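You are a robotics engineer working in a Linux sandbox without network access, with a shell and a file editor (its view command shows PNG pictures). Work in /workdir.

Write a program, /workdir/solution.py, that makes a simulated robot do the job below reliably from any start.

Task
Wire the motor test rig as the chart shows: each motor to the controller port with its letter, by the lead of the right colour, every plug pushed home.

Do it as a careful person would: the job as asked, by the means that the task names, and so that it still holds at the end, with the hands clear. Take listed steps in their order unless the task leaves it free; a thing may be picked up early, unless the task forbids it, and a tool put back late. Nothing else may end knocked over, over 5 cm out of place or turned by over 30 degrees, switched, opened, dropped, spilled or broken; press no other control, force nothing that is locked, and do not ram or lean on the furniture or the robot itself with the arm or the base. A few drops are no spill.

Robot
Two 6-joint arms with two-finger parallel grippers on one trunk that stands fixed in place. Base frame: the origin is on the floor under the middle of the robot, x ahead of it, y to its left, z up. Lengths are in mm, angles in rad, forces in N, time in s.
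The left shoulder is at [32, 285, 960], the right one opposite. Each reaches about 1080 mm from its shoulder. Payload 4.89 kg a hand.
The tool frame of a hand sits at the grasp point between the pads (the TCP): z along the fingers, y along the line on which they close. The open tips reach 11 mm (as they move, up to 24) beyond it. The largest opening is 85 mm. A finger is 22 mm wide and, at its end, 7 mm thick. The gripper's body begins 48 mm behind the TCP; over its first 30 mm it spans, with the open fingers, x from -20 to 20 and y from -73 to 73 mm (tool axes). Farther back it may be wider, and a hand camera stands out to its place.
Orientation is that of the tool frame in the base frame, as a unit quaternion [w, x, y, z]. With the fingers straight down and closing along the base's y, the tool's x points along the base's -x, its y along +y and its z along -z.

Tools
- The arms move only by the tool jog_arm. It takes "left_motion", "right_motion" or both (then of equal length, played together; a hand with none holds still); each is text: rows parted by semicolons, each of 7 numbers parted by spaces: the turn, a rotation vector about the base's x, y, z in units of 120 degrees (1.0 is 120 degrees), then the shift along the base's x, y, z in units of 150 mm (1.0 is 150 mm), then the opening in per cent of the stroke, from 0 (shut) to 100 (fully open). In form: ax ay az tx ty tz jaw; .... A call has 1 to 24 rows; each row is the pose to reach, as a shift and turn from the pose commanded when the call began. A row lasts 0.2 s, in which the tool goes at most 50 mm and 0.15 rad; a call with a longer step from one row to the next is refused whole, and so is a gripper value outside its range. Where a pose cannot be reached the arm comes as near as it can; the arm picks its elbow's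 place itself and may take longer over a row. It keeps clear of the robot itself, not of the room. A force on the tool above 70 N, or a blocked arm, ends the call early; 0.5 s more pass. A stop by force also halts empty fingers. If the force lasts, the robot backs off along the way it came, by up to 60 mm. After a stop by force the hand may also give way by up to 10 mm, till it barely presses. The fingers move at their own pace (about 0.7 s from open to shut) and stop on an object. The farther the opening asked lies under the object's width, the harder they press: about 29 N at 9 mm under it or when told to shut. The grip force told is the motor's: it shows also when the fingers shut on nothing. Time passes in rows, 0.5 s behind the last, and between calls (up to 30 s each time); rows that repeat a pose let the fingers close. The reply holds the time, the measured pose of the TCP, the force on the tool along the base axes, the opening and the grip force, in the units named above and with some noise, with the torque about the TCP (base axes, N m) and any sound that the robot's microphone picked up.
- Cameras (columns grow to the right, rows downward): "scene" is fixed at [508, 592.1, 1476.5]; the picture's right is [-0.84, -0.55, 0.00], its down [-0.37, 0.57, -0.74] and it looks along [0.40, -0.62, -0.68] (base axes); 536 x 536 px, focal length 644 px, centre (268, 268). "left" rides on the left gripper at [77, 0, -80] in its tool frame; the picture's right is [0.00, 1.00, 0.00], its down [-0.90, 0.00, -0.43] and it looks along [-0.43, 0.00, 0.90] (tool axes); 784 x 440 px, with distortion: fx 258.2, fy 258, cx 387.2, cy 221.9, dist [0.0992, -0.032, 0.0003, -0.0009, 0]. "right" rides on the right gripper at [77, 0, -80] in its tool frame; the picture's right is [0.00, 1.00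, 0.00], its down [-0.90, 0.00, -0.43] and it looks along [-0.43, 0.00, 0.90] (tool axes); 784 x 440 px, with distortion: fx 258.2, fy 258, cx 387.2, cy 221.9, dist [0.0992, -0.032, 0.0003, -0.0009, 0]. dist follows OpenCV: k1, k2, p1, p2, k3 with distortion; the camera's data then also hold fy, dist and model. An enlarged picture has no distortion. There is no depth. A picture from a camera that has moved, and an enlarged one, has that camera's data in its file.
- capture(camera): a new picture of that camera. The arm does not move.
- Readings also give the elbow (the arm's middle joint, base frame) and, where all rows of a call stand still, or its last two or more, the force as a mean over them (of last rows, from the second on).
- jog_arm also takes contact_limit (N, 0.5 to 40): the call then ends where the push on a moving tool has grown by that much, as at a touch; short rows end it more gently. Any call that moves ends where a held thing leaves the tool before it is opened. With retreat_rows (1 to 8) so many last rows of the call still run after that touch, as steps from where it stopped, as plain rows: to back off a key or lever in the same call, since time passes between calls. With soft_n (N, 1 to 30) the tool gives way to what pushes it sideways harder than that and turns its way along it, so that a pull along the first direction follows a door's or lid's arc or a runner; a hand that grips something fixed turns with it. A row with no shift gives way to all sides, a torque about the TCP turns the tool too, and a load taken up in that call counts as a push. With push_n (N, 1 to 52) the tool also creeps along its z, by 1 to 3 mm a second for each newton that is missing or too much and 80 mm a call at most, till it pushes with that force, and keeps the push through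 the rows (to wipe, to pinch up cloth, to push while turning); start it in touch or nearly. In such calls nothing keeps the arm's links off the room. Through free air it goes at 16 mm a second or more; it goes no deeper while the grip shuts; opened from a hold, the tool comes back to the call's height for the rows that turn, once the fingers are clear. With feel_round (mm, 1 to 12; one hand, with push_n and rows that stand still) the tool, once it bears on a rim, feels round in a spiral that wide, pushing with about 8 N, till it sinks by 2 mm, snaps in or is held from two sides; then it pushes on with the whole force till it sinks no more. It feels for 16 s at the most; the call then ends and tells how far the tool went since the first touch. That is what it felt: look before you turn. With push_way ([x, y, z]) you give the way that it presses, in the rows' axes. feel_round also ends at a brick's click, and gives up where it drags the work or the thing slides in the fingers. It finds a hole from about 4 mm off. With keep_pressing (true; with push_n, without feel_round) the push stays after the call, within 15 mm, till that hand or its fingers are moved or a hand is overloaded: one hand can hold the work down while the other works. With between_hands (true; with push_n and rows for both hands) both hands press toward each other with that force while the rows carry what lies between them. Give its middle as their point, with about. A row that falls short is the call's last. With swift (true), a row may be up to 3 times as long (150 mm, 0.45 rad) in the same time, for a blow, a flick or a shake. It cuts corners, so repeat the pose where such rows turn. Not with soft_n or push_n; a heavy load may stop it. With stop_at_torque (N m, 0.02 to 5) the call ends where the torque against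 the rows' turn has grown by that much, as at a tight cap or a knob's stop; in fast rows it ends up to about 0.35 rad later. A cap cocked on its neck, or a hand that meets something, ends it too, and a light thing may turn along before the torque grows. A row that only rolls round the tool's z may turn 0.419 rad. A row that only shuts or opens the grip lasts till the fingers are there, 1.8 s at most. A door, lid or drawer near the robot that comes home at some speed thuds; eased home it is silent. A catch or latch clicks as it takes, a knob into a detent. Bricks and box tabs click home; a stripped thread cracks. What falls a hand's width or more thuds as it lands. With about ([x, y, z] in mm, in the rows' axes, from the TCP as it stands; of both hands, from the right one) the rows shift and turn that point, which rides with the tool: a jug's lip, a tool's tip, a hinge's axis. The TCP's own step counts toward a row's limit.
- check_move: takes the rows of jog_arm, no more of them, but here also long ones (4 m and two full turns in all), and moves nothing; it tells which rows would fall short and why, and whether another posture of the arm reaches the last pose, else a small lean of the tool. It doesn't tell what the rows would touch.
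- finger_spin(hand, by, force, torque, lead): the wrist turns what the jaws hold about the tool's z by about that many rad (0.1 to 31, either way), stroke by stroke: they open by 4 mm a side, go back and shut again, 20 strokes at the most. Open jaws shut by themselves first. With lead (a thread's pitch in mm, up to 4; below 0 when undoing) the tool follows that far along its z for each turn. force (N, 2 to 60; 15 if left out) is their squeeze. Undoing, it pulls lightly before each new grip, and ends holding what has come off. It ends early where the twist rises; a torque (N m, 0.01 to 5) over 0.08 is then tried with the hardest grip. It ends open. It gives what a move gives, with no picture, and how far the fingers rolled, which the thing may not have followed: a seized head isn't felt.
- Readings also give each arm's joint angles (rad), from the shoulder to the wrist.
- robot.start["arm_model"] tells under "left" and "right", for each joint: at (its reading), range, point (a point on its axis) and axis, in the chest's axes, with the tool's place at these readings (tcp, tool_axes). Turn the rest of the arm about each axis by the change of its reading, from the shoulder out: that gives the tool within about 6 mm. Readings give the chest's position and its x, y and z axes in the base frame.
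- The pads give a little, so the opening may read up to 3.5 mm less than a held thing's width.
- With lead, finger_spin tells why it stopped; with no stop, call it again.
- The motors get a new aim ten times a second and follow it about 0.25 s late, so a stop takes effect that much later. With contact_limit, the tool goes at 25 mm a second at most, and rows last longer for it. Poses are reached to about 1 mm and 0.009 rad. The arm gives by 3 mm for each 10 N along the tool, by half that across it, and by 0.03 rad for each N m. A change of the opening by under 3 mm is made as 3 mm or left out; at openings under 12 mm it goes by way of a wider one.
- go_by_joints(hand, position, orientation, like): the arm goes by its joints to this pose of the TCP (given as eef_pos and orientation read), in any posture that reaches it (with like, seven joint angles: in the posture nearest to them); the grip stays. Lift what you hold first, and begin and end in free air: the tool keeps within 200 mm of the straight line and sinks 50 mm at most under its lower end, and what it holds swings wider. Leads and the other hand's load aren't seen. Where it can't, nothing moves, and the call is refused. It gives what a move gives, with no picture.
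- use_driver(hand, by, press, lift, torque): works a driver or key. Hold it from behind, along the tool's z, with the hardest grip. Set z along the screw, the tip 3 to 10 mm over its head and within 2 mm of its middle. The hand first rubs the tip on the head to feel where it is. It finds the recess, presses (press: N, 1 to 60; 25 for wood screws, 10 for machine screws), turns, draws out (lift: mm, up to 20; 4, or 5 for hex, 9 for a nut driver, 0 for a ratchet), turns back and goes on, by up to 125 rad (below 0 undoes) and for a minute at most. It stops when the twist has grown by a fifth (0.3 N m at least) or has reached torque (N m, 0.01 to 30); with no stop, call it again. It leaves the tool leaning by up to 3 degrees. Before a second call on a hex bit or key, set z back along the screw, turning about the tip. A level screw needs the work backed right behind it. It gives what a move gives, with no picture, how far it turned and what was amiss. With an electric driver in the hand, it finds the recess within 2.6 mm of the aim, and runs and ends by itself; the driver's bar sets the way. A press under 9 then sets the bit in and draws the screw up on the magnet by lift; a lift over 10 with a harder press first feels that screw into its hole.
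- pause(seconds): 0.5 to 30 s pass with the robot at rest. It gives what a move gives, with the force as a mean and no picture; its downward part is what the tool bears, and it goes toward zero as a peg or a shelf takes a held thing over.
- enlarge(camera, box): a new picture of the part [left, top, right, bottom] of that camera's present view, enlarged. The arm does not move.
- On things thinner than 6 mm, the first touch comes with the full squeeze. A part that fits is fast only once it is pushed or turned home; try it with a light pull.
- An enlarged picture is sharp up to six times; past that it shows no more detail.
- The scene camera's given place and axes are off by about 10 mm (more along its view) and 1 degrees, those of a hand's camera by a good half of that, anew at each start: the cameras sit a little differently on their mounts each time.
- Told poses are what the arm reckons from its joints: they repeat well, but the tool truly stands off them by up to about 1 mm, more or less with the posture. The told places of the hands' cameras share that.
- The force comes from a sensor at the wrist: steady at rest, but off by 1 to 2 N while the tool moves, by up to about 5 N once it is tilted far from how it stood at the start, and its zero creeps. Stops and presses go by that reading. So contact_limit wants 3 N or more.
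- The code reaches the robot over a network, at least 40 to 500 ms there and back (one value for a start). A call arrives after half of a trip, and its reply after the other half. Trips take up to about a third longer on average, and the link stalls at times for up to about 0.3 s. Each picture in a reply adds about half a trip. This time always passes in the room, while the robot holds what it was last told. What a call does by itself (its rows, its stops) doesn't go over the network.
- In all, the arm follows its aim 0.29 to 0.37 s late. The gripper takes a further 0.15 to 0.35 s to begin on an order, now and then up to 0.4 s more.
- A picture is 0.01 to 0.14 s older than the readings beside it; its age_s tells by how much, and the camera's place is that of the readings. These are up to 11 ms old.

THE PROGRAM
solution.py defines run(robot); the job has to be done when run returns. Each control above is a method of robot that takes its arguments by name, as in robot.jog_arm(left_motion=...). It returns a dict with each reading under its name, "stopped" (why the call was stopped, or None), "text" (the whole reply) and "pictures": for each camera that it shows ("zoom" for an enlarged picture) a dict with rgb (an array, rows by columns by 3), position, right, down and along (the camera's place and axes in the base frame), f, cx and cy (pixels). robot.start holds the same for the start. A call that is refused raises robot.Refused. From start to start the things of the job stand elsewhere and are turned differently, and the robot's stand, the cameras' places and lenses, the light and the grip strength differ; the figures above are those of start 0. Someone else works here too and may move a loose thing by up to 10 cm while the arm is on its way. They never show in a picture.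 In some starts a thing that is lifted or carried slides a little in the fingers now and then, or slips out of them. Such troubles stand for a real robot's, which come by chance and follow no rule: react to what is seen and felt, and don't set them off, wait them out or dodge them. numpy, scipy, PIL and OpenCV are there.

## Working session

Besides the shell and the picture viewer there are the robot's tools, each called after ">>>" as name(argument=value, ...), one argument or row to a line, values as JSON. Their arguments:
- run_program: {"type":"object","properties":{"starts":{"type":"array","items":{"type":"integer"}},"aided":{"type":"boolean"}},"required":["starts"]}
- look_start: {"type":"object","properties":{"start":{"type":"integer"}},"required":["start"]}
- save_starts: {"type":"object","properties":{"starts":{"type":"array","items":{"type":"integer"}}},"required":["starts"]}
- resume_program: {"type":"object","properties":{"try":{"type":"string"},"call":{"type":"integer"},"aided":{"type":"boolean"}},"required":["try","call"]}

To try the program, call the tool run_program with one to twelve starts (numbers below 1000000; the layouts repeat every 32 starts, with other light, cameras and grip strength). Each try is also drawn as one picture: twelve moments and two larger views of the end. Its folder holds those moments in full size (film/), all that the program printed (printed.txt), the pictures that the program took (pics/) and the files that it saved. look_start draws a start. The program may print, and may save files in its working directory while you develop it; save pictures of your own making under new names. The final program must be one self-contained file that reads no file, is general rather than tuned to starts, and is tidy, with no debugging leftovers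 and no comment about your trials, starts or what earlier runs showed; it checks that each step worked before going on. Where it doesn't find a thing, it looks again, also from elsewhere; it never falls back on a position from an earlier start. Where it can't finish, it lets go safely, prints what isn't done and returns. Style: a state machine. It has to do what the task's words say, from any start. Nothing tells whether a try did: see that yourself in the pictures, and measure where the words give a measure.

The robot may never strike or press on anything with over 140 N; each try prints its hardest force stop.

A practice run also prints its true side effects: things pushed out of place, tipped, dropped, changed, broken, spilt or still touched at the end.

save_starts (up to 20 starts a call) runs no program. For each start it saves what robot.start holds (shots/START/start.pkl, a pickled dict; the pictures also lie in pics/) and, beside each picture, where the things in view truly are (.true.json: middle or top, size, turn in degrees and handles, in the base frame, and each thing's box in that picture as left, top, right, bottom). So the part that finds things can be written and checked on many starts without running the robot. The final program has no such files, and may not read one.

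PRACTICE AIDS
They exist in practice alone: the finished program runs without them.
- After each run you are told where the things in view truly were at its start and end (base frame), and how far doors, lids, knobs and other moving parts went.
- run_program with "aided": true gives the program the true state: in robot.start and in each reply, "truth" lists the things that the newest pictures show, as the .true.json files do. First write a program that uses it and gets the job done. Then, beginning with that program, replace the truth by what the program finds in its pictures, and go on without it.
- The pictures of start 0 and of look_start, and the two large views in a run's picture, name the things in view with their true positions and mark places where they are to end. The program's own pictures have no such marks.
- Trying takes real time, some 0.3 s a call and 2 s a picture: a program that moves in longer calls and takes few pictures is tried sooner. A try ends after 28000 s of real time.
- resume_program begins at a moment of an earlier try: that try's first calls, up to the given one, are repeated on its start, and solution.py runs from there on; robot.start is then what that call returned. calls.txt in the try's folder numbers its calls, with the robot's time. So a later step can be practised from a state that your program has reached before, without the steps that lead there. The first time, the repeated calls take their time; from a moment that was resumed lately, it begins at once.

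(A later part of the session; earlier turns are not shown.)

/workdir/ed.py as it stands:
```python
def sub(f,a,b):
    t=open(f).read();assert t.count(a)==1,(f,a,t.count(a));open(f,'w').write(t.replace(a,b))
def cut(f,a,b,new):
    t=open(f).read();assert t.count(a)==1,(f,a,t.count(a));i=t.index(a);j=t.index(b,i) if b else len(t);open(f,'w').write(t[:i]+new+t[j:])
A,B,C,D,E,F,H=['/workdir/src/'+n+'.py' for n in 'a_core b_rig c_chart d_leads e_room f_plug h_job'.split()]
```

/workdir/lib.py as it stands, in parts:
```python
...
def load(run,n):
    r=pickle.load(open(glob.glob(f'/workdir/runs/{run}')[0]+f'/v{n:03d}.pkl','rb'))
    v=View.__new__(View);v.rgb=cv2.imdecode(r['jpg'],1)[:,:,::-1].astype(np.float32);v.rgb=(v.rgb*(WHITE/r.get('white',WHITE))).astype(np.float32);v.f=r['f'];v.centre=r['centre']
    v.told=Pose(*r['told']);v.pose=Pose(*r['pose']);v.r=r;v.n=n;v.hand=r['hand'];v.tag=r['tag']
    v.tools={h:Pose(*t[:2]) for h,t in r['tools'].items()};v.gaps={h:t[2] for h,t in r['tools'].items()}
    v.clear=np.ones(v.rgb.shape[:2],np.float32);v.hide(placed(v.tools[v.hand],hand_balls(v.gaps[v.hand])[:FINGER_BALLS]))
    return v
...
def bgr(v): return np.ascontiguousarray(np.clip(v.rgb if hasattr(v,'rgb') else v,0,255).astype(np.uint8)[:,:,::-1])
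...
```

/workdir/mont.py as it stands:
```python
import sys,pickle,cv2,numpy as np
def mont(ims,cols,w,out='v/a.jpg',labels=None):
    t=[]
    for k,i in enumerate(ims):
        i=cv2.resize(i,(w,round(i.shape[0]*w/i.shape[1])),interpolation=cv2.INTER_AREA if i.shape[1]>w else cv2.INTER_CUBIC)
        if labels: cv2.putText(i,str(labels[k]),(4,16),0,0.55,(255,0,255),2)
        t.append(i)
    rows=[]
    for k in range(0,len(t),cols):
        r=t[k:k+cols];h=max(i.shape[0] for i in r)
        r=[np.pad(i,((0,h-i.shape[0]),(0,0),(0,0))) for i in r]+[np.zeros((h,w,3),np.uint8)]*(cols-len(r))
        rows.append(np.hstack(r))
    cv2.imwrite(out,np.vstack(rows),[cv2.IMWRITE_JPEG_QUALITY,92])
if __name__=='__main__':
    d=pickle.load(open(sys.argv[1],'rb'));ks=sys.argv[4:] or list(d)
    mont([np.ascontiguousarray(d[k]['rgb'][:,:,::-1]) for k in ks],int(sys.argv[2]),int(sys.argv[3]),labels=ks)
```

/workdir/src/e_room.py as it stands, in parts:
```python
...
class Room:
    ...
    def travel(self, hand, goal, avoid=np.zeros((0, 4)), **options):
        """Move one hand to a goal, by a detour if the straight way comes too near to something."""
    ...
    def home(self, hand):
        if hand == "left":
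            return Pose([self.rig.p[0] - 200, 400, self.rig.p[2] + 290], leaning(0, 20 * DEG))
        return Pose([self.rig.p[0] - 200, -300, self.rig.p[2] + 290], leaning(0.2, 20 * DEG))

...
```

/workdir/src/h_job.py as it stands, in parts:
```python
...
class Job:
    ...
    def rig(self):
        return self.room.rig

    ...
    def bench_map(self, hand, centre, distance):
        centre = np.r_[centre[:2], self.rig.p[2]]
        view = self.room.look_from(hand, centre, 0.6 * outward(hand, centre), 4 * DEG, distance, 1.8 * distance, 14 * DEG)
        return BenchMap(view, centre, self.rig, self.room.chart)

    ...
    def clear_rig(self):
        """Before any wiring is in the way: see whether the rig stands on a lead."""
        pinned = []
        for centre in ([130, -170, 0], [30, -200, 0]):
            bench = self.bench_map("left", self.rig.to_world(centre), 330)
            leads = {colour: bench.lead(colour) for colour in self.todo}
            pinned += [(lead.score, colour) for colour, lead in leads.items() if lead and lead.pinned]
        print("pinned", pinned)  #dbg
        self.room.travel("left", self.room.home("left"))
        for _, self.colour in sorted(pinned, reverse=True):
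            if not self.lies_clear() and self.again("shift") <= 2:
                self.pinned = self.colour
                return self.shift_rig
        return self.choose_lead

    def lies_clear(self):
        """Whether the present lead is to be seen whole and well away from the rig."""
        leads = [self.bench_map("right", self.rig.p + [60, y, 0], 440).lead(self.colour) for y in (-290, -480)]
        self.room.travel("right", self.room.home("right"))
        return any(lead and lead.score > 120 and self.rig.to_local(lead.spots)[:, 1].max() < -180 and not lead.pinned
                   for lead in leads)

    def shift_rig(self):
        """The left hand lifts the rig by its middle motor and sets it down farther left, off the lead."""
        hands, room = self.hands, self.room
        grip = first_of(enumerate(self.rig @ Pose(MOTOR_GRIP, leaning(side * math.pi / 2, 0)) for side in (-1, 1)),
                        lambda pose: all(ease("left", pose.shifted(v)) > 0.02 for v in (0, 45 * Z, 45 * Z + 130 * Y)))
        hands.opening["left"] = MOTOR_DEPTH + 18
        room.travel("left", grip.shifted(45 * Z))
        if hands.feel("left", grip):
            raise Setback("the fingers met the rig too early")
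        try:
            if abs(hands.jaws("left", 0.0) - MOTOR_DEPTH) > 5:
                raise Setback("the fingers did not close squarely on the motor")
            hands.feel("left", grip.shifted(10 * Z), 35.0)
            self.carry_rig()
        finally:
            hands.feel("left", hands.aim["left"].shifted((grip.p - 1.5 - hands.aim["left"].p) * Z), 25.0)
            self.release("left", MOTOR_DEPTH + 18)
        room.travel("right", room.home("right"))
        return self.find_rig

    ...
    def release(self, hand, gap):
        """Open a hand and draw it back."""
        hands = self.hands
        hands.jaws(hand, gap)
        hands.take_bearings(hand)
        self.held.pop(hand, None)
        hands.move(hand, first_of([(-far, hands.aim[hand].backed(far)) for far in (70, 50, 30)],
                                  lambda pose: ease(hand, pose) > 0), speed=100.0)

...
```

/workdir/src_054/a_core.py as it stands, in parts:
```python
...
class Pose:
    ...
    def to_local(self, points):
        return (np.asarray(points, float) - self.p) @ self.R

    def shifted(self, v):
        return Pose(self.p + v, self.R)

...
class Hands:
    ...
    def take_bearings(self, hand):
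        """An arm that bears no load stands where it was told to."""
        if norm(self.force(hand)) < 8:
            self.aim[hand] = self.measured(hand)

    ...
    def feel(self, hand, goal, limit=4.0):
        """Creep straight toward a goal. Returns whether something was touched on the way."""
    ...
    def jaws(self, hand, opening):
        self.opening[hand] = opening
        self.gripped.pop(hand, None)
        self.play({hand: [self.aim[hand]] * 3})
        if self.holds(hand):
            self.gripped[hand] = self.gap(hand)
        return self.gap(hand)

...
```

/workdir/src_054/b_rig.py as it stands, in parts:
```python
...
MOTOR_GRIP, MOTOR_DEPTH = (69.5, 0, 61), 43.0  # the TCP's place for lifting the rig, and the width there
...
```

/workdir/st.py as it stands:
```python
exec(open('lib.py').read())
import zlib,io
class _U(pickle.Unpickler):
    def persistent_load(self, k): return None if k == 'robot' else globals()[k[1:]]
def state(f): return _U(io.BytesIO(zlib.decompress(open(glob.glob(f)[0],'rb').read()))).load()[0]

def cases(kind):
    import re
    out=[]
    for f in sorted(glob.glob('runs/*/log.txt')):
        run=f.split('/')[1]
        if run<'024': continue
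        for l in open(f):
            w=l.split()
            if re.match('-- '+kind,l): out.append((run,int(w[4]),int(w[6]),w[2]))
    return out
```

View /workdir/v/a.jpg

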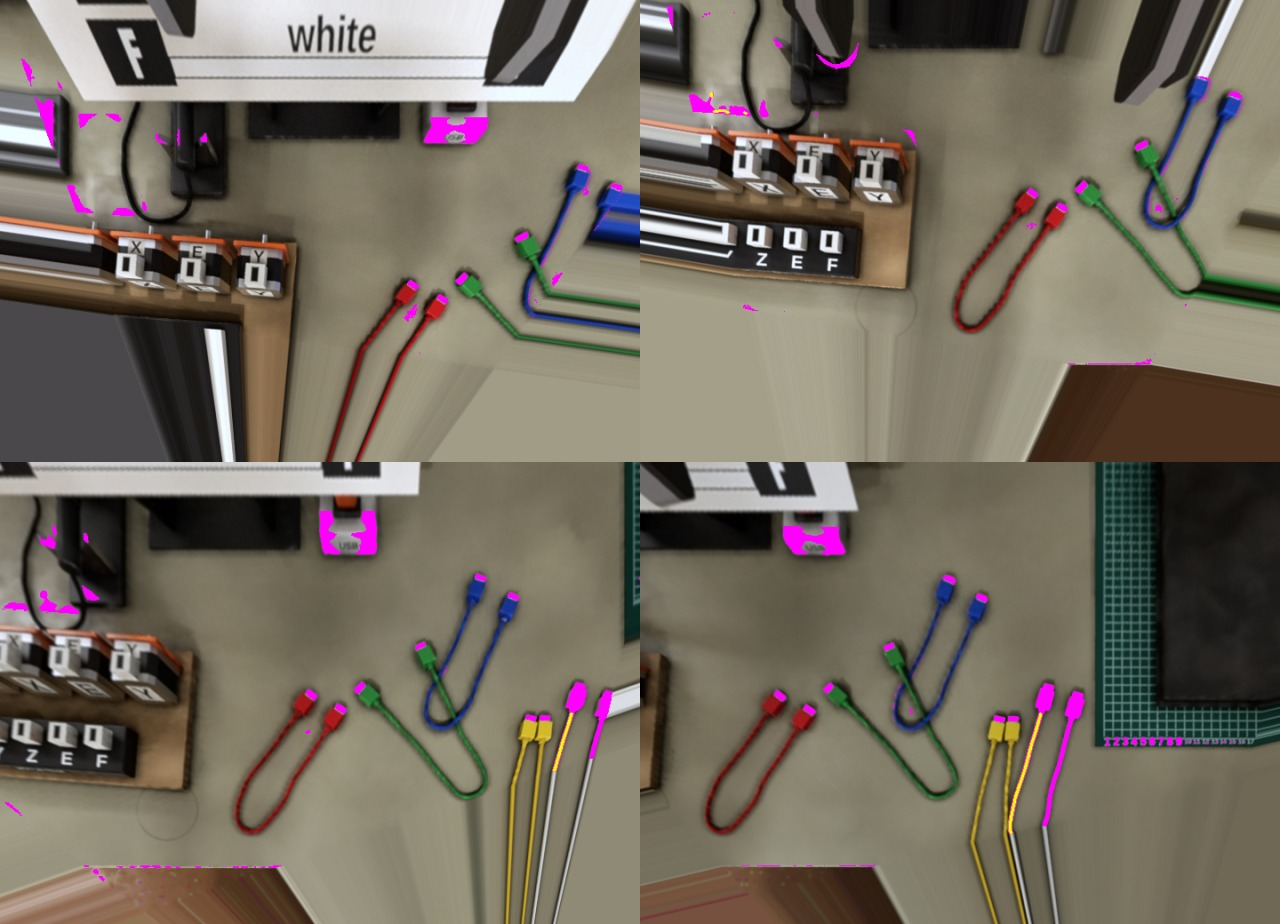

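```bash
cd /workdir && cat > e9.py <<'E'
from ed import *
sub(H,'''        hands.jaws(hand, gap)
        hands.take_bearings(hand)
''','''        hands.jaws(hand, gap)
''')
sub(H,'''            self.release("left", MOTOR_DEPTH + 18)
''','''            hands.jaws("left", MOTOR_DEPTH + 18)
            hands.feel("left", hands.aim["left"].shifted(50 * Z), 10.0)
''')
sub(H,'''            pinned += [(lead.score, colour) for colour, lead in leads.items() if lead and lead.pinned]
''','''            pinned += [(lead.score, colour) for colour, lead in leads.items()
                       if lead and lead.pinned and self.rig.to_local(lead.spots)[:, 1].min() < -150]
''')
cut(H,'    def lies_clear(self):','    def shift_rig(','''    def lies_clear(self):
        """Whether the present lead is to be seen well away from the rig."""
        leads = (self.bench_map("right", self.rig.p + [20, y, 0], 440).lead(self.colour) for y in (-290, -470, -650))
        clear = any(lead and lead.score > 30 and not lead.pinned and self.rig.to_local(lead.spots)[:, 1].max() < -200
                    for lead in leads)
        self.room.travel("right", self.room.home("right"))
        return clear

''')
E
python3 e9.py; cat > k42.py <<'E'
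exec(open('st.py').read())
ims=[];labs=[]
for s in (38,50,54,57,62,55,58,49):
    run=f'055_start{s}';L=open(f'runs/{run}/log.txt').read().split('\n')
    for i,l in enumerate(L):
        if l.startswith('SETBACK') and 'snap home' in l:
            k=max(k for k in range(i) if L[k].startswith('-- plug_'));n=int(L[k].split()[6])
            for m in range(n,n+5):
                v=load(run,m)
                if v.tag=='check_grip': ims.append(bgr(v));labs.append(f'{s} {L[k][8:20]} gap {v.gaps["left"]}');break
mont(ims,5,370,labels=labs)
E
python3 k42.py; grep -E "^#(42[3-8]) " runs/055_start38/moves.txt | cut -c1-290; echo; grep -E "^#(33[3-9]|34[0-1]|48[0-9]|49[0-4]) " runs/055_start49/moves.txt | cut -d' ' -f1,4- | cut -c1-170
```

```text
#423 760.6 rt1611 press<push_home<plug_motor<g left 3 [835.  164.8 841. ] [835.  164.7 841.2] F [ 0.  -0.9  0.2] gap 5.2 {'push_n': 1, 'push_way': [0, 0, -1]}  
#426 763.4 rt1624 jaws<release<withdraw<recover left 3 [835.1 164.7 841.2] [835.1 164.7 841.2] F [ 0.1 -0.5 -0.5] gap 5.2   
#427 765.3 rt1635 go<move<release<withdraw left 5 [841.7 211.2 893.1] [840.9 211.  892.4] F [-0.4 -0.6 -0.6] gap 5.2   
#428 768.7 rt1648 go<move<travel<withdraw left 15 [ 574.4  400.  1038.4] [ 596.4  384.1 1025.5] F [ 1.3 -0.4 -0.4] gap 5.2  stopped in row 14 (right hand): the held thing left the tool; the commanded pose is now the measured one ['stopped in row 14 (right hand): the held thing left the too

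#333 jaws<release<take_second<steps right 3 [566.3  73.8 917.2] [568.2  73.4 916.4] F [ 2.7 -3.3  0. ] gap 28.5   
#334 go<move<release<take_second right 5 [535.9  17.2 942.8] [534.8  19.3 941.7] F [ 3.7  3.2 -7.3] gap 27.9   
#335 go<move<travel<take_second right 10 [ 484.1 -300.  1038.2] [ 482.1 -300.1 1039.6] F [-0.2 -0.4  0.2] gap 27.9   ['heard: pop, pop']
#336 go<move<plug_port<steps left 9 [600.6 195.8 881.3] [600.  195.7 881.7] F [-1.3 -1.2 -0.1] gap 9.9   ['heard: thud']
#338 go<move<check_rig<g left 3 [575.6 220.8 896.3] [575.8 220.8 896.5] F [-0.9 -1.  -0.1] gap 9.9   
#340 go<move<check_rig<g left 3 [575.6 180.8 896.3] [575.5 181.  896.4] F [-1.1 -0.8 -0.3] gap 9.9   
#480 feel<grip_loose<find_loose<steps right 16 [483.  348.8 810.1] [482.6 348.4 809.3] F [-0.8 -0.6  0.2] gap 22.0 {'contact_limit': 4.0}  
#481 jaws<grip_loose<find_loose<steps right 3 [483.  348.8 810.1] [482.6 348.4 809.3] F [-0.8 -0.8  0.4] gap 2.8   
#482 feel<grip_loose<find_loose<steps right 8 [483.  348.8 850.1] [482.7 348.2 849.6] F [-1.2 -0.8  0.1] gap 2.8 {'contact_limit': 6.0}  
#484 feel<offer_loose<steps<run right 14 [483.  348.8 916.3] [482.7 349.3 915.9] F [-0.5 -1.  -0.2] gap 2.8 {'contact_limit': 6.0}  
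#485 feel<offer_loose<steps<run right 24 [573.1  45.6 916.3] [531.6 181.  916.1] F [-1.3  0.9  0.6] gap 2.8 {'contact_limit': 6.0} stopped in row 15 (right hand): the for
#489 go<move<travel<withdraw left 1 [ 477.5  400.  1038.2] [ 477.7  400.  1038.2] F [-0.2 -5.  -1.8] gap 9.9   
#490 feel<set_down<put_away<give_up right 24 [531.5 181.2 476.2] [531.7 182.1 910.7] F [-1.4  2.7  1.8] gap 2.8 {'contact_limit': 4.0} stopped in row 1 (right hand): the 
#491 jaws<release<withdraw<put_away right 3 [531.7 182.1 910.7] [531.6 182.5 910.5] F [-0.6 -1.2 -0.2] gap 16.7   
#492 go<move<release<withdraw right 5 [479.6 166.6 954.5] [480.1 165.  953.9] F [-0.1 -1.3  0.1] gap 16.7   
#493 go<move<travel<withdraw right 12 [ 477.5 -300.  1038.2] [474.9  32.2 992.1] F [-0.8 17.4  1.8] gap 27.3  stopped in row 6 (left hand): the force on the tool passed i
#494 go<move<travel<look_from right 9 [606.  -56.3 991.7] [560.5  -7.6 994.8] F [-4.  15.3  1.4] gap 85.6  stopped in row 7 (left hand): the force on the tool passed its 
```

View /workdir/v/a.jpg

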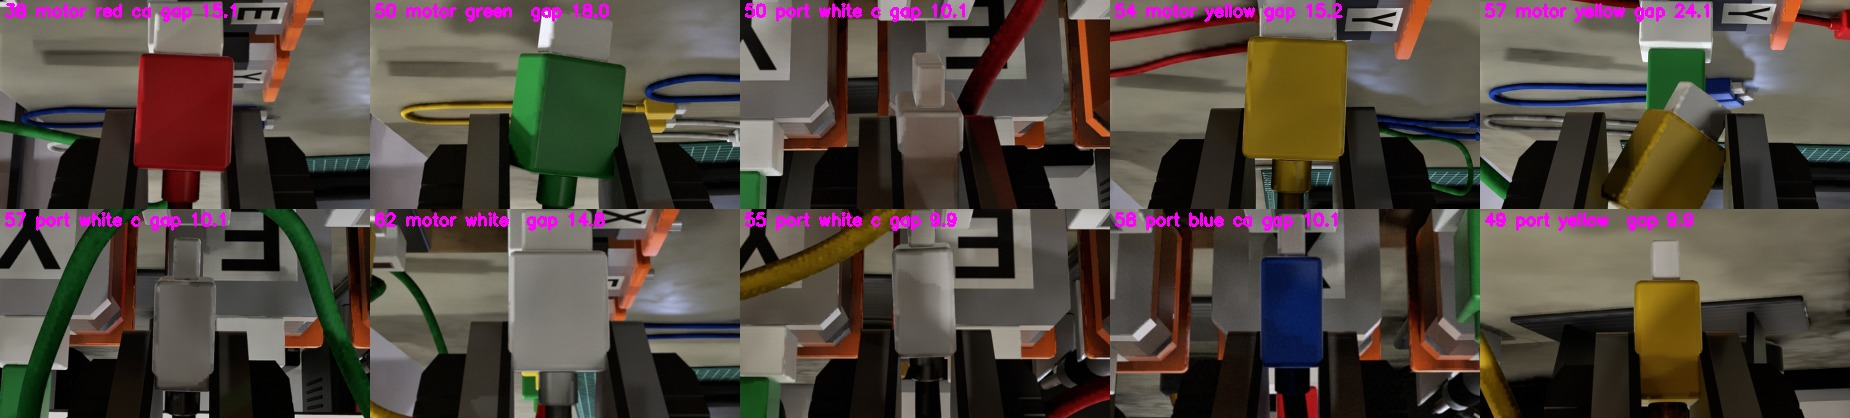

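```bash
cd /workdir && for s in 57 55; do grep -B12 "SETBACK white.*snap home" runs/055_start$s/log.txt | cut -c1-120; done; python3 - <<'E'
import glob,cv2
from mont import mont
fs=[]
for s,p in ((57,'603_fail'),(38,'*offer'),(55,'*offer'),(62,'*offer'),(58,'*offer'),(50,'*offer')):
    fs+=sorted(glob.glob(f'runs/055_start{s}/peek_{p}.jpg'))[:2]
fs=fs[:10]
mont([cv2.imread(f)[100:-20,40:-40] for f in fs],5,380,labels=[f[14:16]+f[21:-4] for f in fs])
E
```

```text
pushed 3 {} [1.03 0.56 6.31] [-0.1 -0.2  4. ] ['stops so far: 1, the hardest at 83 N']
pushed 10 {'feel_round': 5} [5.17 0.48 4.36] [-0.1 -1.1  0.4] ['the left tool went since the first touch: [3.8, 0.6, -1.
pushed 12 {} [5.06 0.17 4.4 ] [-1.9  0.5 14.8] ['stops so far: 1, the hardest at 83 N']
pushed 22 {} [ 5.94 -0.06  3.86] [-0.6  0.5 20.5] ['stops so far: 1, the hardest at 83 N']
pushed 30 {} [8.51 0.05 0.76] [ 6.8 -0.8 23.9] ['stops so far: 1, the hardest at 83 N']
pushed 38 {} [10.97 -0.09 -3.28] [ 8.7 -1.2 31.7] ['stops so far: 1, the hardest at 83 N']
pushed 1 {} [ 8.97  0.67 -3.34] [ 8.3 -1.5  4.2] ['stops so far: 1, the hardest at 83 N']
pushed 15 {} [-4.5  -0.1   6.18] [-4.3  0.4 11.4] ['stops so far: 1, the hardest at 83 N']
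pushed 28 {} [-5.25 -0.04  4.6 ] [-8.7  0.1 25.1] ['stops so far: 1, the hardest at 83 N']
pushed 40 {} [-6.53 -0.63  2.88] [-13.8   1.4  37.1] ['stops so far: 1, the hardest at 83 N']
pushed 50 {} [-7.55 -0.29  0.58] [-18.4   2.2  45.2] ['stops so far: 1, the hardest at 83 N']
pushed 1 {} [-5.02 -1.19  0.89] [-4.9 -1.4  4.5] ['stops so far: 1, the hardest at 83 N']
SETBACK white ['plug_port', 'push_home'] Setback('the white plug did not snap home')
-- plug_port white call 589 pic 122 t 1116.2
rig [-0.34 -0.29  0.  ] 0.47044374795733634 [0 2 3 4 7]
FAULT left 10.4
slide 6.5002726936128665
pushed 12 {} [2.07 0.06 6.36] [ 3.9 -1.3 14.2] ['hardest press of base, trunk or arm so far: 76 N', 'stops so far: 2']
pushed 22 {} [ 3.77 -0.18  3.63] [ 8.4 -0.7 17.3] ['hardest press of base, trunk or arm so far: 76 N', 'stops so far: 2'
pushed 30 {} [ 6.21 -0.03 -2.58] [14.3 -1.1 21.1] ['hardest press of base, trunk or arm so far: 76 N', 'stops so far: 2'
pushed 1 {} [ 4.96  0.36 -1.89] [14.3 -1.9  3. ] ['hardest press of base, trunk or arm so far: 76 N', 'stops so far: 2']
pushed 15 {} [-5.48 -0.04  1.08] [-0.9 -1.   2.1] ['hardest press of base, trunk or arm so far: 76 N', 'stops so far: 2'
pushed 28 {} [-6.17  0.19 -0.93] [-6.5 -1.8 21.7] ['hardest press of base, trunk or arm so far: 76 N', 'stops so far: 2'
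pushed 40 {} [-6.58 -0.14 -2.17] [-11.8  -0.7  36.9] ['hardest press of base, trunk or arm so far: 76 N', 'stops so far:
pushed 1 {} [-6.6  -0.28 -1.52] [-4.1 -1.   5.7] ['hardest press of base, trunk or arm so far: 76 N', 'stops so far: 2']
SETBACK white ['plug_port', 'push_home'] Setback('the white plug did not snap home')
```

```bash
cd /workdir && ls && wc -l src/*.py && cat mk.py && cat ed.py
```

```text
__pycache__
ba.py
base.py
e1.py
e2.py
e3.py
e4.py
e5.py
e6.py
e7.py
e8.py
e9.py
ed.py
k0.py
k1.py
k10.py
k11.py
k12.py
k13.py
k14.py
k15.py
k16.py
k17.py
k18.py
k19.py
k2.py
k20.py
k21.py
k22.py
k23.py
k24.py
k25.py
k26.py
k27.py
k28.py
k29.py
k3.py
k30.py
k31.py
k32.py
k33.py
k34.py
k35.py
k36.py
k37.py
k4.py
k40.py
k41.py
k42.py
k5.py
k6.py
k7.py
k8.py
k9.py
lg.py
lib.py
mk.py
mk.sh
mock.py
mont.py
old_h_job_P.txt
ov.py
p6.pkl
pics
pk.py
pv.py
rod.py
rod2.py
rod3.py
runs
shots
solution.py
src
src_025
src_028
src_046
src_051
src_053
src_054
st.py
start0
t1.py
t2.py
t3.py
t4.py
t5.py
t6.py
t7.py
t8.py
t9.py
tr.py
v
x6.pkl
   457 src/a_core.py
   159 src/b_rig.py
   115 src/c_chart.py
    39 src/chaos.py
   160 src/d_leads.py
   127 src/dev.py
   116 src/e_room.py
   242 src/f_plug.py
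   906 src/h_job.py
    15 src/main.py
    32 src/probe1.py
    19 src/probe10.py
     8 src/probe11.py
    18 src/probe12.py
     7 src/probe13.py
    10 src/probe14.py
    10 src/probe15.py
    11 src/probe16.py
    19 src/probe17.py
    32 src/probe2.py
     5 src/probe3.py
    34 src/probe4.py
    15 src/probe5.py
    15 src/probe6.py
    22 src/probe7.py
    23 src/probe8.py
    27 src/probe9.py
  2643 total
#!/usr/bin/env python3
"""mk.py main.py [state.bin ...]"""
import sys,glob,py_compile
t=''.join(open(f).read() for f in sorted(glob.glob('/workdir/src/[a-h]_*.py')))
if len(sys.argv)==1: t=''.join(l for l in t.splitlines(True) if not l.rstrip().endswith('#dbg'))
if len(sys.argv)>1:
    t+=open('/workdir/src/dev.py').read()
    if len(sys.argv)>2: t+='RESUME = %r\n'%[open(glob.glob(a)[0],'rb').read() for a in sys.argv[2:]]
    t+=open(sys.argv[1]).read()
open('/workdir/solution.py','w').write(t);py_compile.compile('/workdir/solution.py',doraise=True)
def sub(f,a,b):
    t=open(f).read();assert t.count(a)==1,(f,a,t.count(a));open(f,'w').write(t.replace(a,b))
def cut(f,a,b,new):
    t=open(f).read();assert t.count(a)==1,(f,a,t.count(a));i=t.index(a);j=t.index(b,i) if b else len(t);open(f,'w').write(t[:i]+new+t[j:])
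A,B,C,D,E,F,H=['/workdir/src/'+n+'.py' for n in 'a_core b_rig c_chart d_leads e_room f_plug h_job'.split()]
```

```bash
cd /workdir && cat src/a_core.py
```

```text
"""Wire the motor test rig as its chart shows.

The left hand reads the rig and the chart, and draws out any lead that the rig
stands on. Then, lead by lead: the right hand lifts the lead off the bench by its
cord, the left hand takes the plug that hangs from it, the right hand pinches
the nose of the other plug, the left hand pushes its plug into the motor, takes
the other one over and pushes it into the controller's port.
Lengths are in mm and angles in rad, in the robot's base frame.
"""
import collections
import contextlib
import functools
import itertools
import math

import cv2
import numpy as np
from scipy import ndimage
from scipy.optimize import least_squares, linear_sum_assignment
from scipy.spatial import cKDTree
from scipy.spatial.transform import Rotation

X, Y, Z = np.eye(3)
DEG = math.pi / 180
HANDS = ("left", "right")
OTHER = {"left": "right", "right": "left"}


class Setback(Exception):
    """A step did not work; the state machine decides what comes next."""


# ---------------------------------------------------------------- geometry

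def unit(v):
    v = np.asarray(v, float)
    return v / (np.linalg.norm(v) + 1e-12)


def norm(v):
    return float(np.linalg.norm(v))


def cross(a, b):
    return np.array([a[1] * b[2] - a[2] * b[1], a[2] * b[0] - a[0] * b[2], a[0] * b[1] - a[1] * b[0]])


def heading(angle):
    return np.array([math.cos(angle), math.sin(angle), 0.0])


def azimuth(v):
    return math.atan2(v[1], v[0])


def wrap(angle, period=2 * math.pi):
    return (angle + period / 2) % period - period / 2


def turn(rotvec):
    return cv2.Rodrigues(np.asarray(rotvec, float).reshape(3, 1))[0]


def turn_between(a, b):
    """Rotation vector that carries the axes a onto the axes b."""
    return Rotation.from_matrix(b @ a.T).as_rotvec()


def axes(z, x):
    """Right-handed axes with this z, and their x as near to the given one as can be."""
    z = unit(z)
    x = unit(x - z * (z @ x))
    return np.column_stack([x, cross(z, x), z])


def leaning(toward, lean):
    """Tool axes: fingers down, swung toward an azimuth by lean, the camera trailing."""
    return turn(Z * toward) @ turn(-Y * lean) @ np.diag([-1.0, 1.0, -1.0])


class Pose:
    def __init__(self, p, R):
        self.p, self.R = np.asarray(p, float), np.asarray(R, float)

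    def __matmul__(self, other):
        return Pose(self.p + self.R @ other.p, self.R @ other.R)

    def inverse(self):
        return Pose(-self.R.T @ self.p, self.R.T)

    def to_world(self, points):
        return np.asarray(points, float) @ self.R.T + self.p

    def to_local(self, points):
        return (np.asarray(points, float) - self.p) @ self.R

    def shifted(self, v):
        return Pose(self.p + v, self.R)

    def backed(self, distance):
        return self.shifted(-distance * self.R[:, 2])

    def turned(self, rotvec, about):
        Q = turn(rotvec)
        return Pose(about + Q @ (self.p - about), Q @ self.R)

    def toward(self, other, share):
        return Pose(self.p + share * (other.p - self.p), turn(share * turn_between(self.R, other.R)) @ self.R)


def crossing(start, way, half):
    """How far from their starts lines enter and leave a box round the origin."""
    half = np.asarray(half)
    first, second = (-half - start) / (way + 1e-9), (half - start) / (way + 1e-9)
    return np.minimum(first, second).max(-1), np.maximum(first, second).min(-1)


# ---------------------------------------------------------------- the arms

SHOULDER = np.array([60.0, -420.0, 960.0])  # of the right arm; the left one is its mirror image
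UPPER_ARM, FOREARM, ARM_OFFSET, WRIST, TOOL = 425.0, 392.0, 134.0, 100.0, 242.0
JOINT_LOW = np.array([-2.9, -1.6, 0.25, -1.05, 0.25, -2.98])
JOINT_HIGH = np.array([2.9, 1.9, 2.75, 4.65, 2.5, 2.98])
MIRROR = {"left": np.diag([1.0, -1.0, 1.0]), "right": np.eye(3)}
STROKE = 85.0
TIP = 23.7  # how far nearly shut fingers reach beyond the TCP
FINGER_BALLS = 20  # so many of hand_balls() belong to the fingers
CAMERA = Pose([77.0, 0.0, -80.0], axes([-0.43, 0, 0.90], Y))


def joints_for(hand, pose):
    """Joint angles for a tool pose in the arm's usual posture, or None if out of range."""
    M = MIRROR[hand]
    R = M @ pose.R @ M
    w = M @ pose.p - TOOL * R[:, 2] - SHOULDER
    if math.hypot(w[0], w[1]) <= ARM_OFFSET:
        return None
    pan = azimuth(w) - math.asin(ARM_OFFSET / math.hypot(w[0], w[1]))
    ahead, aside = heading(pan), heading(pan + math.pi / 2)
    u = unit(cross(R[:, 2], aside))
    x, z = (w - WRIST * u) @ ahead, (w - WRIST * u)[2]
    bend = (x * x + z * z - UPPER_ARM ** 2 - FOREARM ** 2) / (2 * UPPER_ARM * FOREARM)
    if abs(bend) > 1:
        return None
    elbow = math.acos(bend)
    lift = math.atan2(x, z) - math.atan2(FOREARM * math.sin(elbow), UPPER_ARM + FOREARM * bend)
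    pitch = wrap(lift + elbow - math.atan2(-u[2], u @ ahead) - 1.8) + 1.8
    q = np.array([pan, lift, elbow, pitch, math.acos(np.clip(R[:, 2] @ aside, -1, 1)),
                  math.atan2(u @ R[:, 1], -u @ R[:, 0])])
    return q if np.all(q > JOINT_LOW) and np.all(q < JOINT_HIGH) else None


def ease(hand, pose):
    """How far the joints stay from their limits at a tool pose; below zero if it is out of reach."""
    q = joints_for(hand, pose)
    return -1.0 if q is None else float(min((q - JOINT_LOW).min(), (JOINT_HIGH - q).min()))


def arm_at(hand, q):
    """The tool pose, and the elbow and the three wrist joints, at these joint angles."""
    ahead, aside = heading(q[0]), heading(q[0] + math.pi / 2)
    elbow = SHOULDER + 7 * aside + UPPER_ARM * (math.sin(q[1]) * ahead + math.cos(q[1]) * Z)
    first = elbow + FOREARM * (math.sin(q[1] + q[2]) * ahead + math.cos(q[1] + q[2]) * Z)
    second = first + (ARM_OFFSET - 7) * aside
    u = math.cos(q[1] + q[2] - q[3]) * ahead - math.sin(q[1] + q[2] - q[3]) * Z
    along = math.cos(q[4]) * aside + math.sin(q[4]) * cross(aside, u)
    third = second + WRIST * u
    M = MIRROR[hand]
    R = axes(along, -u) @ turn(Z * q[5])
    return Pose(M @ (third + TOOL * along), M @ R @ M), np.array([elbow, first, second, third]) @ M


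@functools.lru_cache(maxsize=64)
def hand_balls(gap):
    """Balls (x, y, z, radius; tool frame) that cover the gripper and its camera."""
    y, tip = gap / 2, TIP - 12.7 * (gap / STROKE) ** 2.5
    finger = [(x, y + 3.5, tip - d, 5) for x in (-6, 6) for d in (5, 13, 21)]
    finger += [(0, y + 10, tip - 30, 13), (0, y + 15, tip - 48, 17), (0, 0.75 * y + 24, -45, 21), (0, 42, -66, 25)]
    body = [(0, 0, -68, 27), (-40, 0, -96, 26), (82, 0, -92, 21), (55, 0, -108, 10)]
    body += [(0, 0, z, 42) for z in (-118, -160, -200)]
    return np.array(finger + [(x, -s, z, r) for x, s, z, r in finger] + body, float)


def placed(pose, balls):
    return np.column_stack([pose.to_world(balls[:, :3]), balls[:, 3]])


def arm_balls(hand, pose, gap, q=None):
    """Balls (x, y, z, radius; base frame) that cover hand, wrist and forearm, or None if out of reach."""
    q = joints_for(hand, pose) if q is None else q
    if q is None:
        return None
    elbow, first, second, third = arm_at(hand, q)[1]
    spans = ((first, elbow, (0.2, 0.4, 0.6)), (first, second, (-0.15, 0.15, 0.55)),
             (second, third, (-0.22, 0.1, 0.5)), (third, pose.p, (-0.2, 0)))
    links = [a + share * (b - a) for a, b, shares in spans for share in shares]
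    return np.vstack([placed(pose, hand_balls(gap)), np.column_stack([links, np.full(len(links), 55.0)])])


def room_between(a, b):
    return float((np.linalg.norm(a[:, None, :3] - b[:, :3], axis=2) - a[:, 3:] - b[:, 3]).min())


def room_to_box(balls, frame, half):
    return float((np.linalg.norm(np.maximum(np.abs(frame.to_local(balls[:, :3])) - half, 0), axis=1)
                  - balls[:, 3]).min())


def route(hand, start, goal, q_start):
    """The way between two tool poses as a function of 0..1: straight if the joints allow it."""
    q_goal = joints_for(hand, goal)
    if q_goal is None:
        raise Setback(f"a pose is out of the {hand} arm's reach")
    steps = [q_start] + [joints_for(hand, start.toward(goal, s)) for s in np.linspace(0, 1, 17)[1:]]
    short = norm(goal.p - start.p) < 40 and norm(turn_between(start.R, goal.R)) < 0.2
    if short or all(q is not None for q in steps) and np.abs(np.diff(steps, axis=0)).max() < 0.5:
        return lambda s: start.toward(goal, s)

    def by_joints(s):
        pose = arm_at(hand, q_start + s * (q_goal - q_start))[0]
        straight = Pose(start.p + s * (goal.p - start.p), pose.R)
        return straight if on_line else pose

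    swept = [Pose(start.p + s * (goal.p - start.p), arm_at(hand, q_start + s * (q_goal - q_start))[0].R)
             for s in np.linspace(0, 1, 25)[1:]]
    steps = [q_start] + [joints_for(hand, pose) for pose in swept]
    on_line = all(q is not None for q in steps) and np.abs(np.diff(steps, axis=0)).max() < 0.5
    return by_joints


# ---------------------------------------------------------------- pictures

RING = np.array([heading(a) for a in np.arange(12) * math.pi / 6])
WHITE = 200.0  # pictures are balanced so that lit white plastic reads this


class View:
    """An undistorted picture, with the pose of the camera that took it."""

    def __init__(self, picture, offset, mount, white):
        self.rgb = (picture["rgb"] * (WHITE / white)).astype(np.float32)
        self.told = Pose(picture["position"] - offset, axes(picture["along"], np.asarray(picture["right"])))
        self.f = float(picture["f"])
        self.centre = np.array([picture["cx"], picture["cy"]]) - 0.5
        self.pose = self.told @ mount
        self.clear = np.ones(self.rgb.shape[:2], np.float32)

    def project(self, points):
        v = self.pose.to_local(points)
        return v[..., :2] / np.maximum(v[..., 2:], 1.0) * self.f + self.centre

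    def rays(self, pixels):
        flat = (np.asarray(pixels, float) - self.centre) / self.f
        return np.concatenate([flat, np.ones(flat.shape[:-1] + (1,))], -1) @ self.pose.R.T

    def on_level(self, pixels, z):
        rays = self.rays(pixels)
        return self.pose.p + rays * (z - self.pose.p[2]) / np.minimum(rays[..., 2:], -1e-3)

    def hide(self, balls):
        """Rule out the parts of the picture that these balls cover."""
        for *centre, radius in balls:
            v = self.pose.to_local(centre)
            if v[2] > radius + 5:
                rim = centre + (radius + 2.5) * RING @ axes(centre - self.pose.p, self.pose.R[:, 0]).T
                cv2.fillConvexPoly(self.clear, np.clip(self.project(rim), -9999, 9999).astype(np.int32), 0)

    def shows(self, points):
        uv = self.project(points)
        return np.all((uv >= 1) & (uv <= np.array(self.clear.shape[::-1]) - 2), -1) & (sample(self.clear, uv) > 0.5)

    def scale(self, point):
        """Pixels per mm at a point."""
        return self.f / max(self.pose.to_local(point)[2], 1.0)

    def sample(self, points, image=None):
        return sample(self.rgb if image is None else image, self.project(points))


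def sample(image, pixels):
    """Bilinear look-up at any array of pixel positions."""
    flat = np.asarray(pixels, np.float32).reshape(-1, 2)
    padded = np.pad(flat, ((0, 512 - len(flat) % 512), (0, 0))).reshape(-1, 512, 2)
    out = cv2.remap(image, padded, None, cv2.INTER_LINEAR, borderMode=cv2.BORDER_REPLICATE)
    return out.reshape((-1,) + image.shape[2:])[:len(flat)].reshape(np.shape(pixels)[:-1] + image.shape[2:])


def sheet(centre, right, down, width, height, step):
    """A grid of points on a flat rectangle, as rows by columns."""
    u, v = np.meshgrid(np.arange(-width / 2, width / 2, step), np.arange(-height / 2, height / 2, step))
    return centre + u[..., None] * right + v[..., None] * down


def blur(image, sigma):
    return cv2.GaussianBlur(image, (0, 0), sigma)


def disc(radius):
    size = 2 * max(1, int(round(radius))) + 1
    return cv2.getStructuringElement(cv2.MORPH_ELLIPSE, (size, size))


# ---------------------------------------------------------------- the robot

class Hands:
    """Moves the arms to absolute poses and takes pictures with the hand cameras."""

    def __init__(self, robot):
        self.robot = robot
        self.reply = robot.start
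        self.lens = {h: robot.start["pictures"][h] for h in HANDS}
        self.mount = {h: Pose(np.zeros(3), np.eye(3)) for h in HANDS}
        self.white = {h: np.full(3, WHITE) for h in HANDS}
        self.offsets = {h: [self.lens[h]["position"] - (self.measured(h) @ CAMERA).p] for h in HANDS}
        self.aim = {h: self.measured(h) for h in HANDS}
        self.opening = {h: min(STROKE, self.gap(h)) for h in HANDS}
        self.gripped = {}  # hand: the width of what it shut on

    def measured(self, hand):
        w, x, y, z = self.reply[hand + "_orientation"]
        return Pose(self.reply[hand + "_eef_pos"], Rotation.from_quat([x, y, z, w]).as_matrix())

    def gap(self, hand):
        return self.reply[hand + "_finger_gap"]

    def holds(self, hand):
        return self.opening[hand] == 0 and self.gap(hand) > 0.2

    def holds_fast(self, hand):
        """Whether a hand still holds what it shut on."""
        return self.holds(hand) and self.gap(hand) > 0.55 * self.gripped.get(hand, np.inf)

    def check_hold(self, hand):
        if hand in self.gripped and not self.holds_fast(hand):
            del self.gripped[hand]
            raise Setback(f"something slipped in the {hand} fingers")

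    def heard(self, sound):
        return any(sound in line for line in self.reply["text"].splitlines() if line.startswith("heard"))

    def force(self, hand):
        return np.array(self.reply[hand + "_ft_force"])

    def joints(self, hand):
        return np.array(self.reply[hand + "_joint angles"])[[0, 1, 3, 4, 5, 6]]

    def play(self, paths, **options):
        """One jog_arm call through lists of poses. Returns why it stopped early, or None."""
        for hand, path in paths.items():
            aim = self.aim[hand]
            rows = [[*turn_between(aim.R, pose.R) / (120 * DEG), *(pose.p - aim.p) / 150,
                     100 * self.opening[hand] / STROKE] for pose in path]
            options[hand + "_motion"] = "; ".join(" ".join(f"{v:.5f}" for v in row) for row in rows)
        try:
            self.reply = self.robot.jog_arm(**options)
        except self.robot.Refused as refusal:
            raise Setback(f"a move was refused: {refusal}")
        for hand, path in paths.items():
            crept = self.reply["stopped"] or "push_n" in options
            self.aim[hand] = self.measured(hand) if crept else path[-1]
        for hand in paths:
            self.check_hold(hand)
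        return self.reply["stopped"]

    def go(self, left=None, right=None, speed=220.0, rest=0):
        """Glide one or both hands to their goals; a way that is blocked is a setback."""
        goals = {h: g for h, g in zip(HANDS, (left, right)) if g is not None}
        ways = {h: route(h, self.aim[h], g, self.joints(h)) for h, g in goals.items()}
        shares = np.linspace(0, 1, 25)
        cost = np.zeros(24)
        for way in ways.values():
            poses = [way(s) for s in shares]
            cost = np.maximum(cost, [max(norm(b.p - a.p) / (0.2 * speed), norm(turn_between(a.R, b.R)) / 0.13)
                                     for a, b in zip(poses, poses[1:])])
        total = np.r_[0, np.cumsum(cost + 1e-6)]
        ramp = [0.5] if total[-1] > 1.5 else []
        pace = np.cumsum(ramp + [1.0] * max(1, math.ceil(total[-1] - len(ramp))) + ramp)
        rows = list(np.interp(pace / pace[-1] * total[-1], total, shares)) + [1.0] * rest
        for part in np.array_split(rows, math.ceil(len(rows) / 24)):
            stopped = self.play({h: [way(s) for s in part] for h, way in ways.items()})
            if stopped:
                raise Setback(f"a move ended early: {stopped}")
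        for hand, goal in goals.items():
            self.check_arrival(hand, goal, 6)

    def check_arrival(self, hand, goal, tolerance):
        off = norm(self.measured(hand).p - goal.p)
        if off > 2.5:
            self.take_bearings(hand)
        if off > tolerance:
            raise Setback(f"the {hand} arm did not get where it should")

    def take_bearings(self, hand):
        """An arm that bears no load stands where it was told to."""
        if norm(self.force(hand)) < 8:
            self.aim[hand] = self.measured(hand)

    def move(self, hand, goal, **options):
        self.go(**{hand: goal}, **options)

    def feel(self, hand, goal, limit=4.0):
        """Creep straight toward a goal. Returns whether something was touched on the way."""
        start = self.aim[hand]
        rows = min(24, max(1, math.ceil(norm(goal.p - start.p) / 5)))
        if self.play({hand: [start.toward(goal, (i + 1) / rows) for i in range(rows)]}, contact_limit=limit):
            return True
        self.check_arrival(hand, goal, 12)
        return False

    def settle(self, hand, goal):
        """Go to a pose close by and take out what the arm is off by."""
        self.move(hand, goal, speed=60.0, rest=2)
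        now = self.measured(hand)
        if norm(now.p - goal.p) > 0.35:
            self.move(hand, self.aim[hand].shifted(goal.p - now.p), rest=2)

    def jaws(self, hand, opening):
        self.opening[hand] = opening
        self.gripped.pop(hand, None)
        self.play({hand: [self.aim[hand]] * 3})
        if self.holds(hand):
            self.gripped[hand] = self.gap(hand)
        return self.gap(hand)

    def wait(self, seconds):
        self.reply = self.robot.pause(seconds=seconds)
        for hand in HANDS:
            self.take_bearings(hand)

    def camera(self, hand):
        return self.measured(hand) @ CAMERA @ self.mount[hand]

    def look(self, hand, target, width, past_fingers=True):
        """An enlarged picture round a point, about width mm wide there."""
        lens = self.lens[hand]
        rows, columns = lens["rgb"].shape[:2]
        v = self.camera(hand).to_local(target)
        flat = v[:2] / max(v[2], 1.0)
        r2 = min(flat @ flat, 2.0)
        middle = flat * (1 + lens["dist"][0] * r2 + lens["dist"][1] * r2 * r2) * lens["f"] + [lens["cx"], lens["cy"]]
        half = np.clip(width / 2 * lens["f"] / max(v[2], 1.0), columns / 12, columns / 2) * np.array([1, rows / columns])
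        middle = np.clip(middle, half, np.array([columns, rows]) - half)
        box = [int(round(c)) for c in (*(middle - half), *(middle + half))]
        picture = self.robot.enlarge(camera=hand, box=box)["pictures"]["zoom"]
        # The told places of camera and tool differ by a steady bit; pictures are put in the tool's reckoning.
        self.offsets[hand].append(picture["position"] - (self.measured(hand) @ CAMERA).p)
        view = View(picture, np.median(self.offsets[hand], axis=0), self.mount[hand], self.white[hand])
        if past_fingers:
            view.hide(placed(self.measured(hand), hand_balls(self.gap(hand))[:FINGER_BALLS]))
        return view


def viewpoint(target, toward, lean, distance, above=0.0):
    """A tool pose whose camera sees the target at this distance, that much above its picture's middle."""
    R = leaning(toward, lean)
    sight = R @ CAMERA.R @ turn(X * above) @ Z
    return Pose(target - distance * sight - R @ CAMERA.p, R)
```

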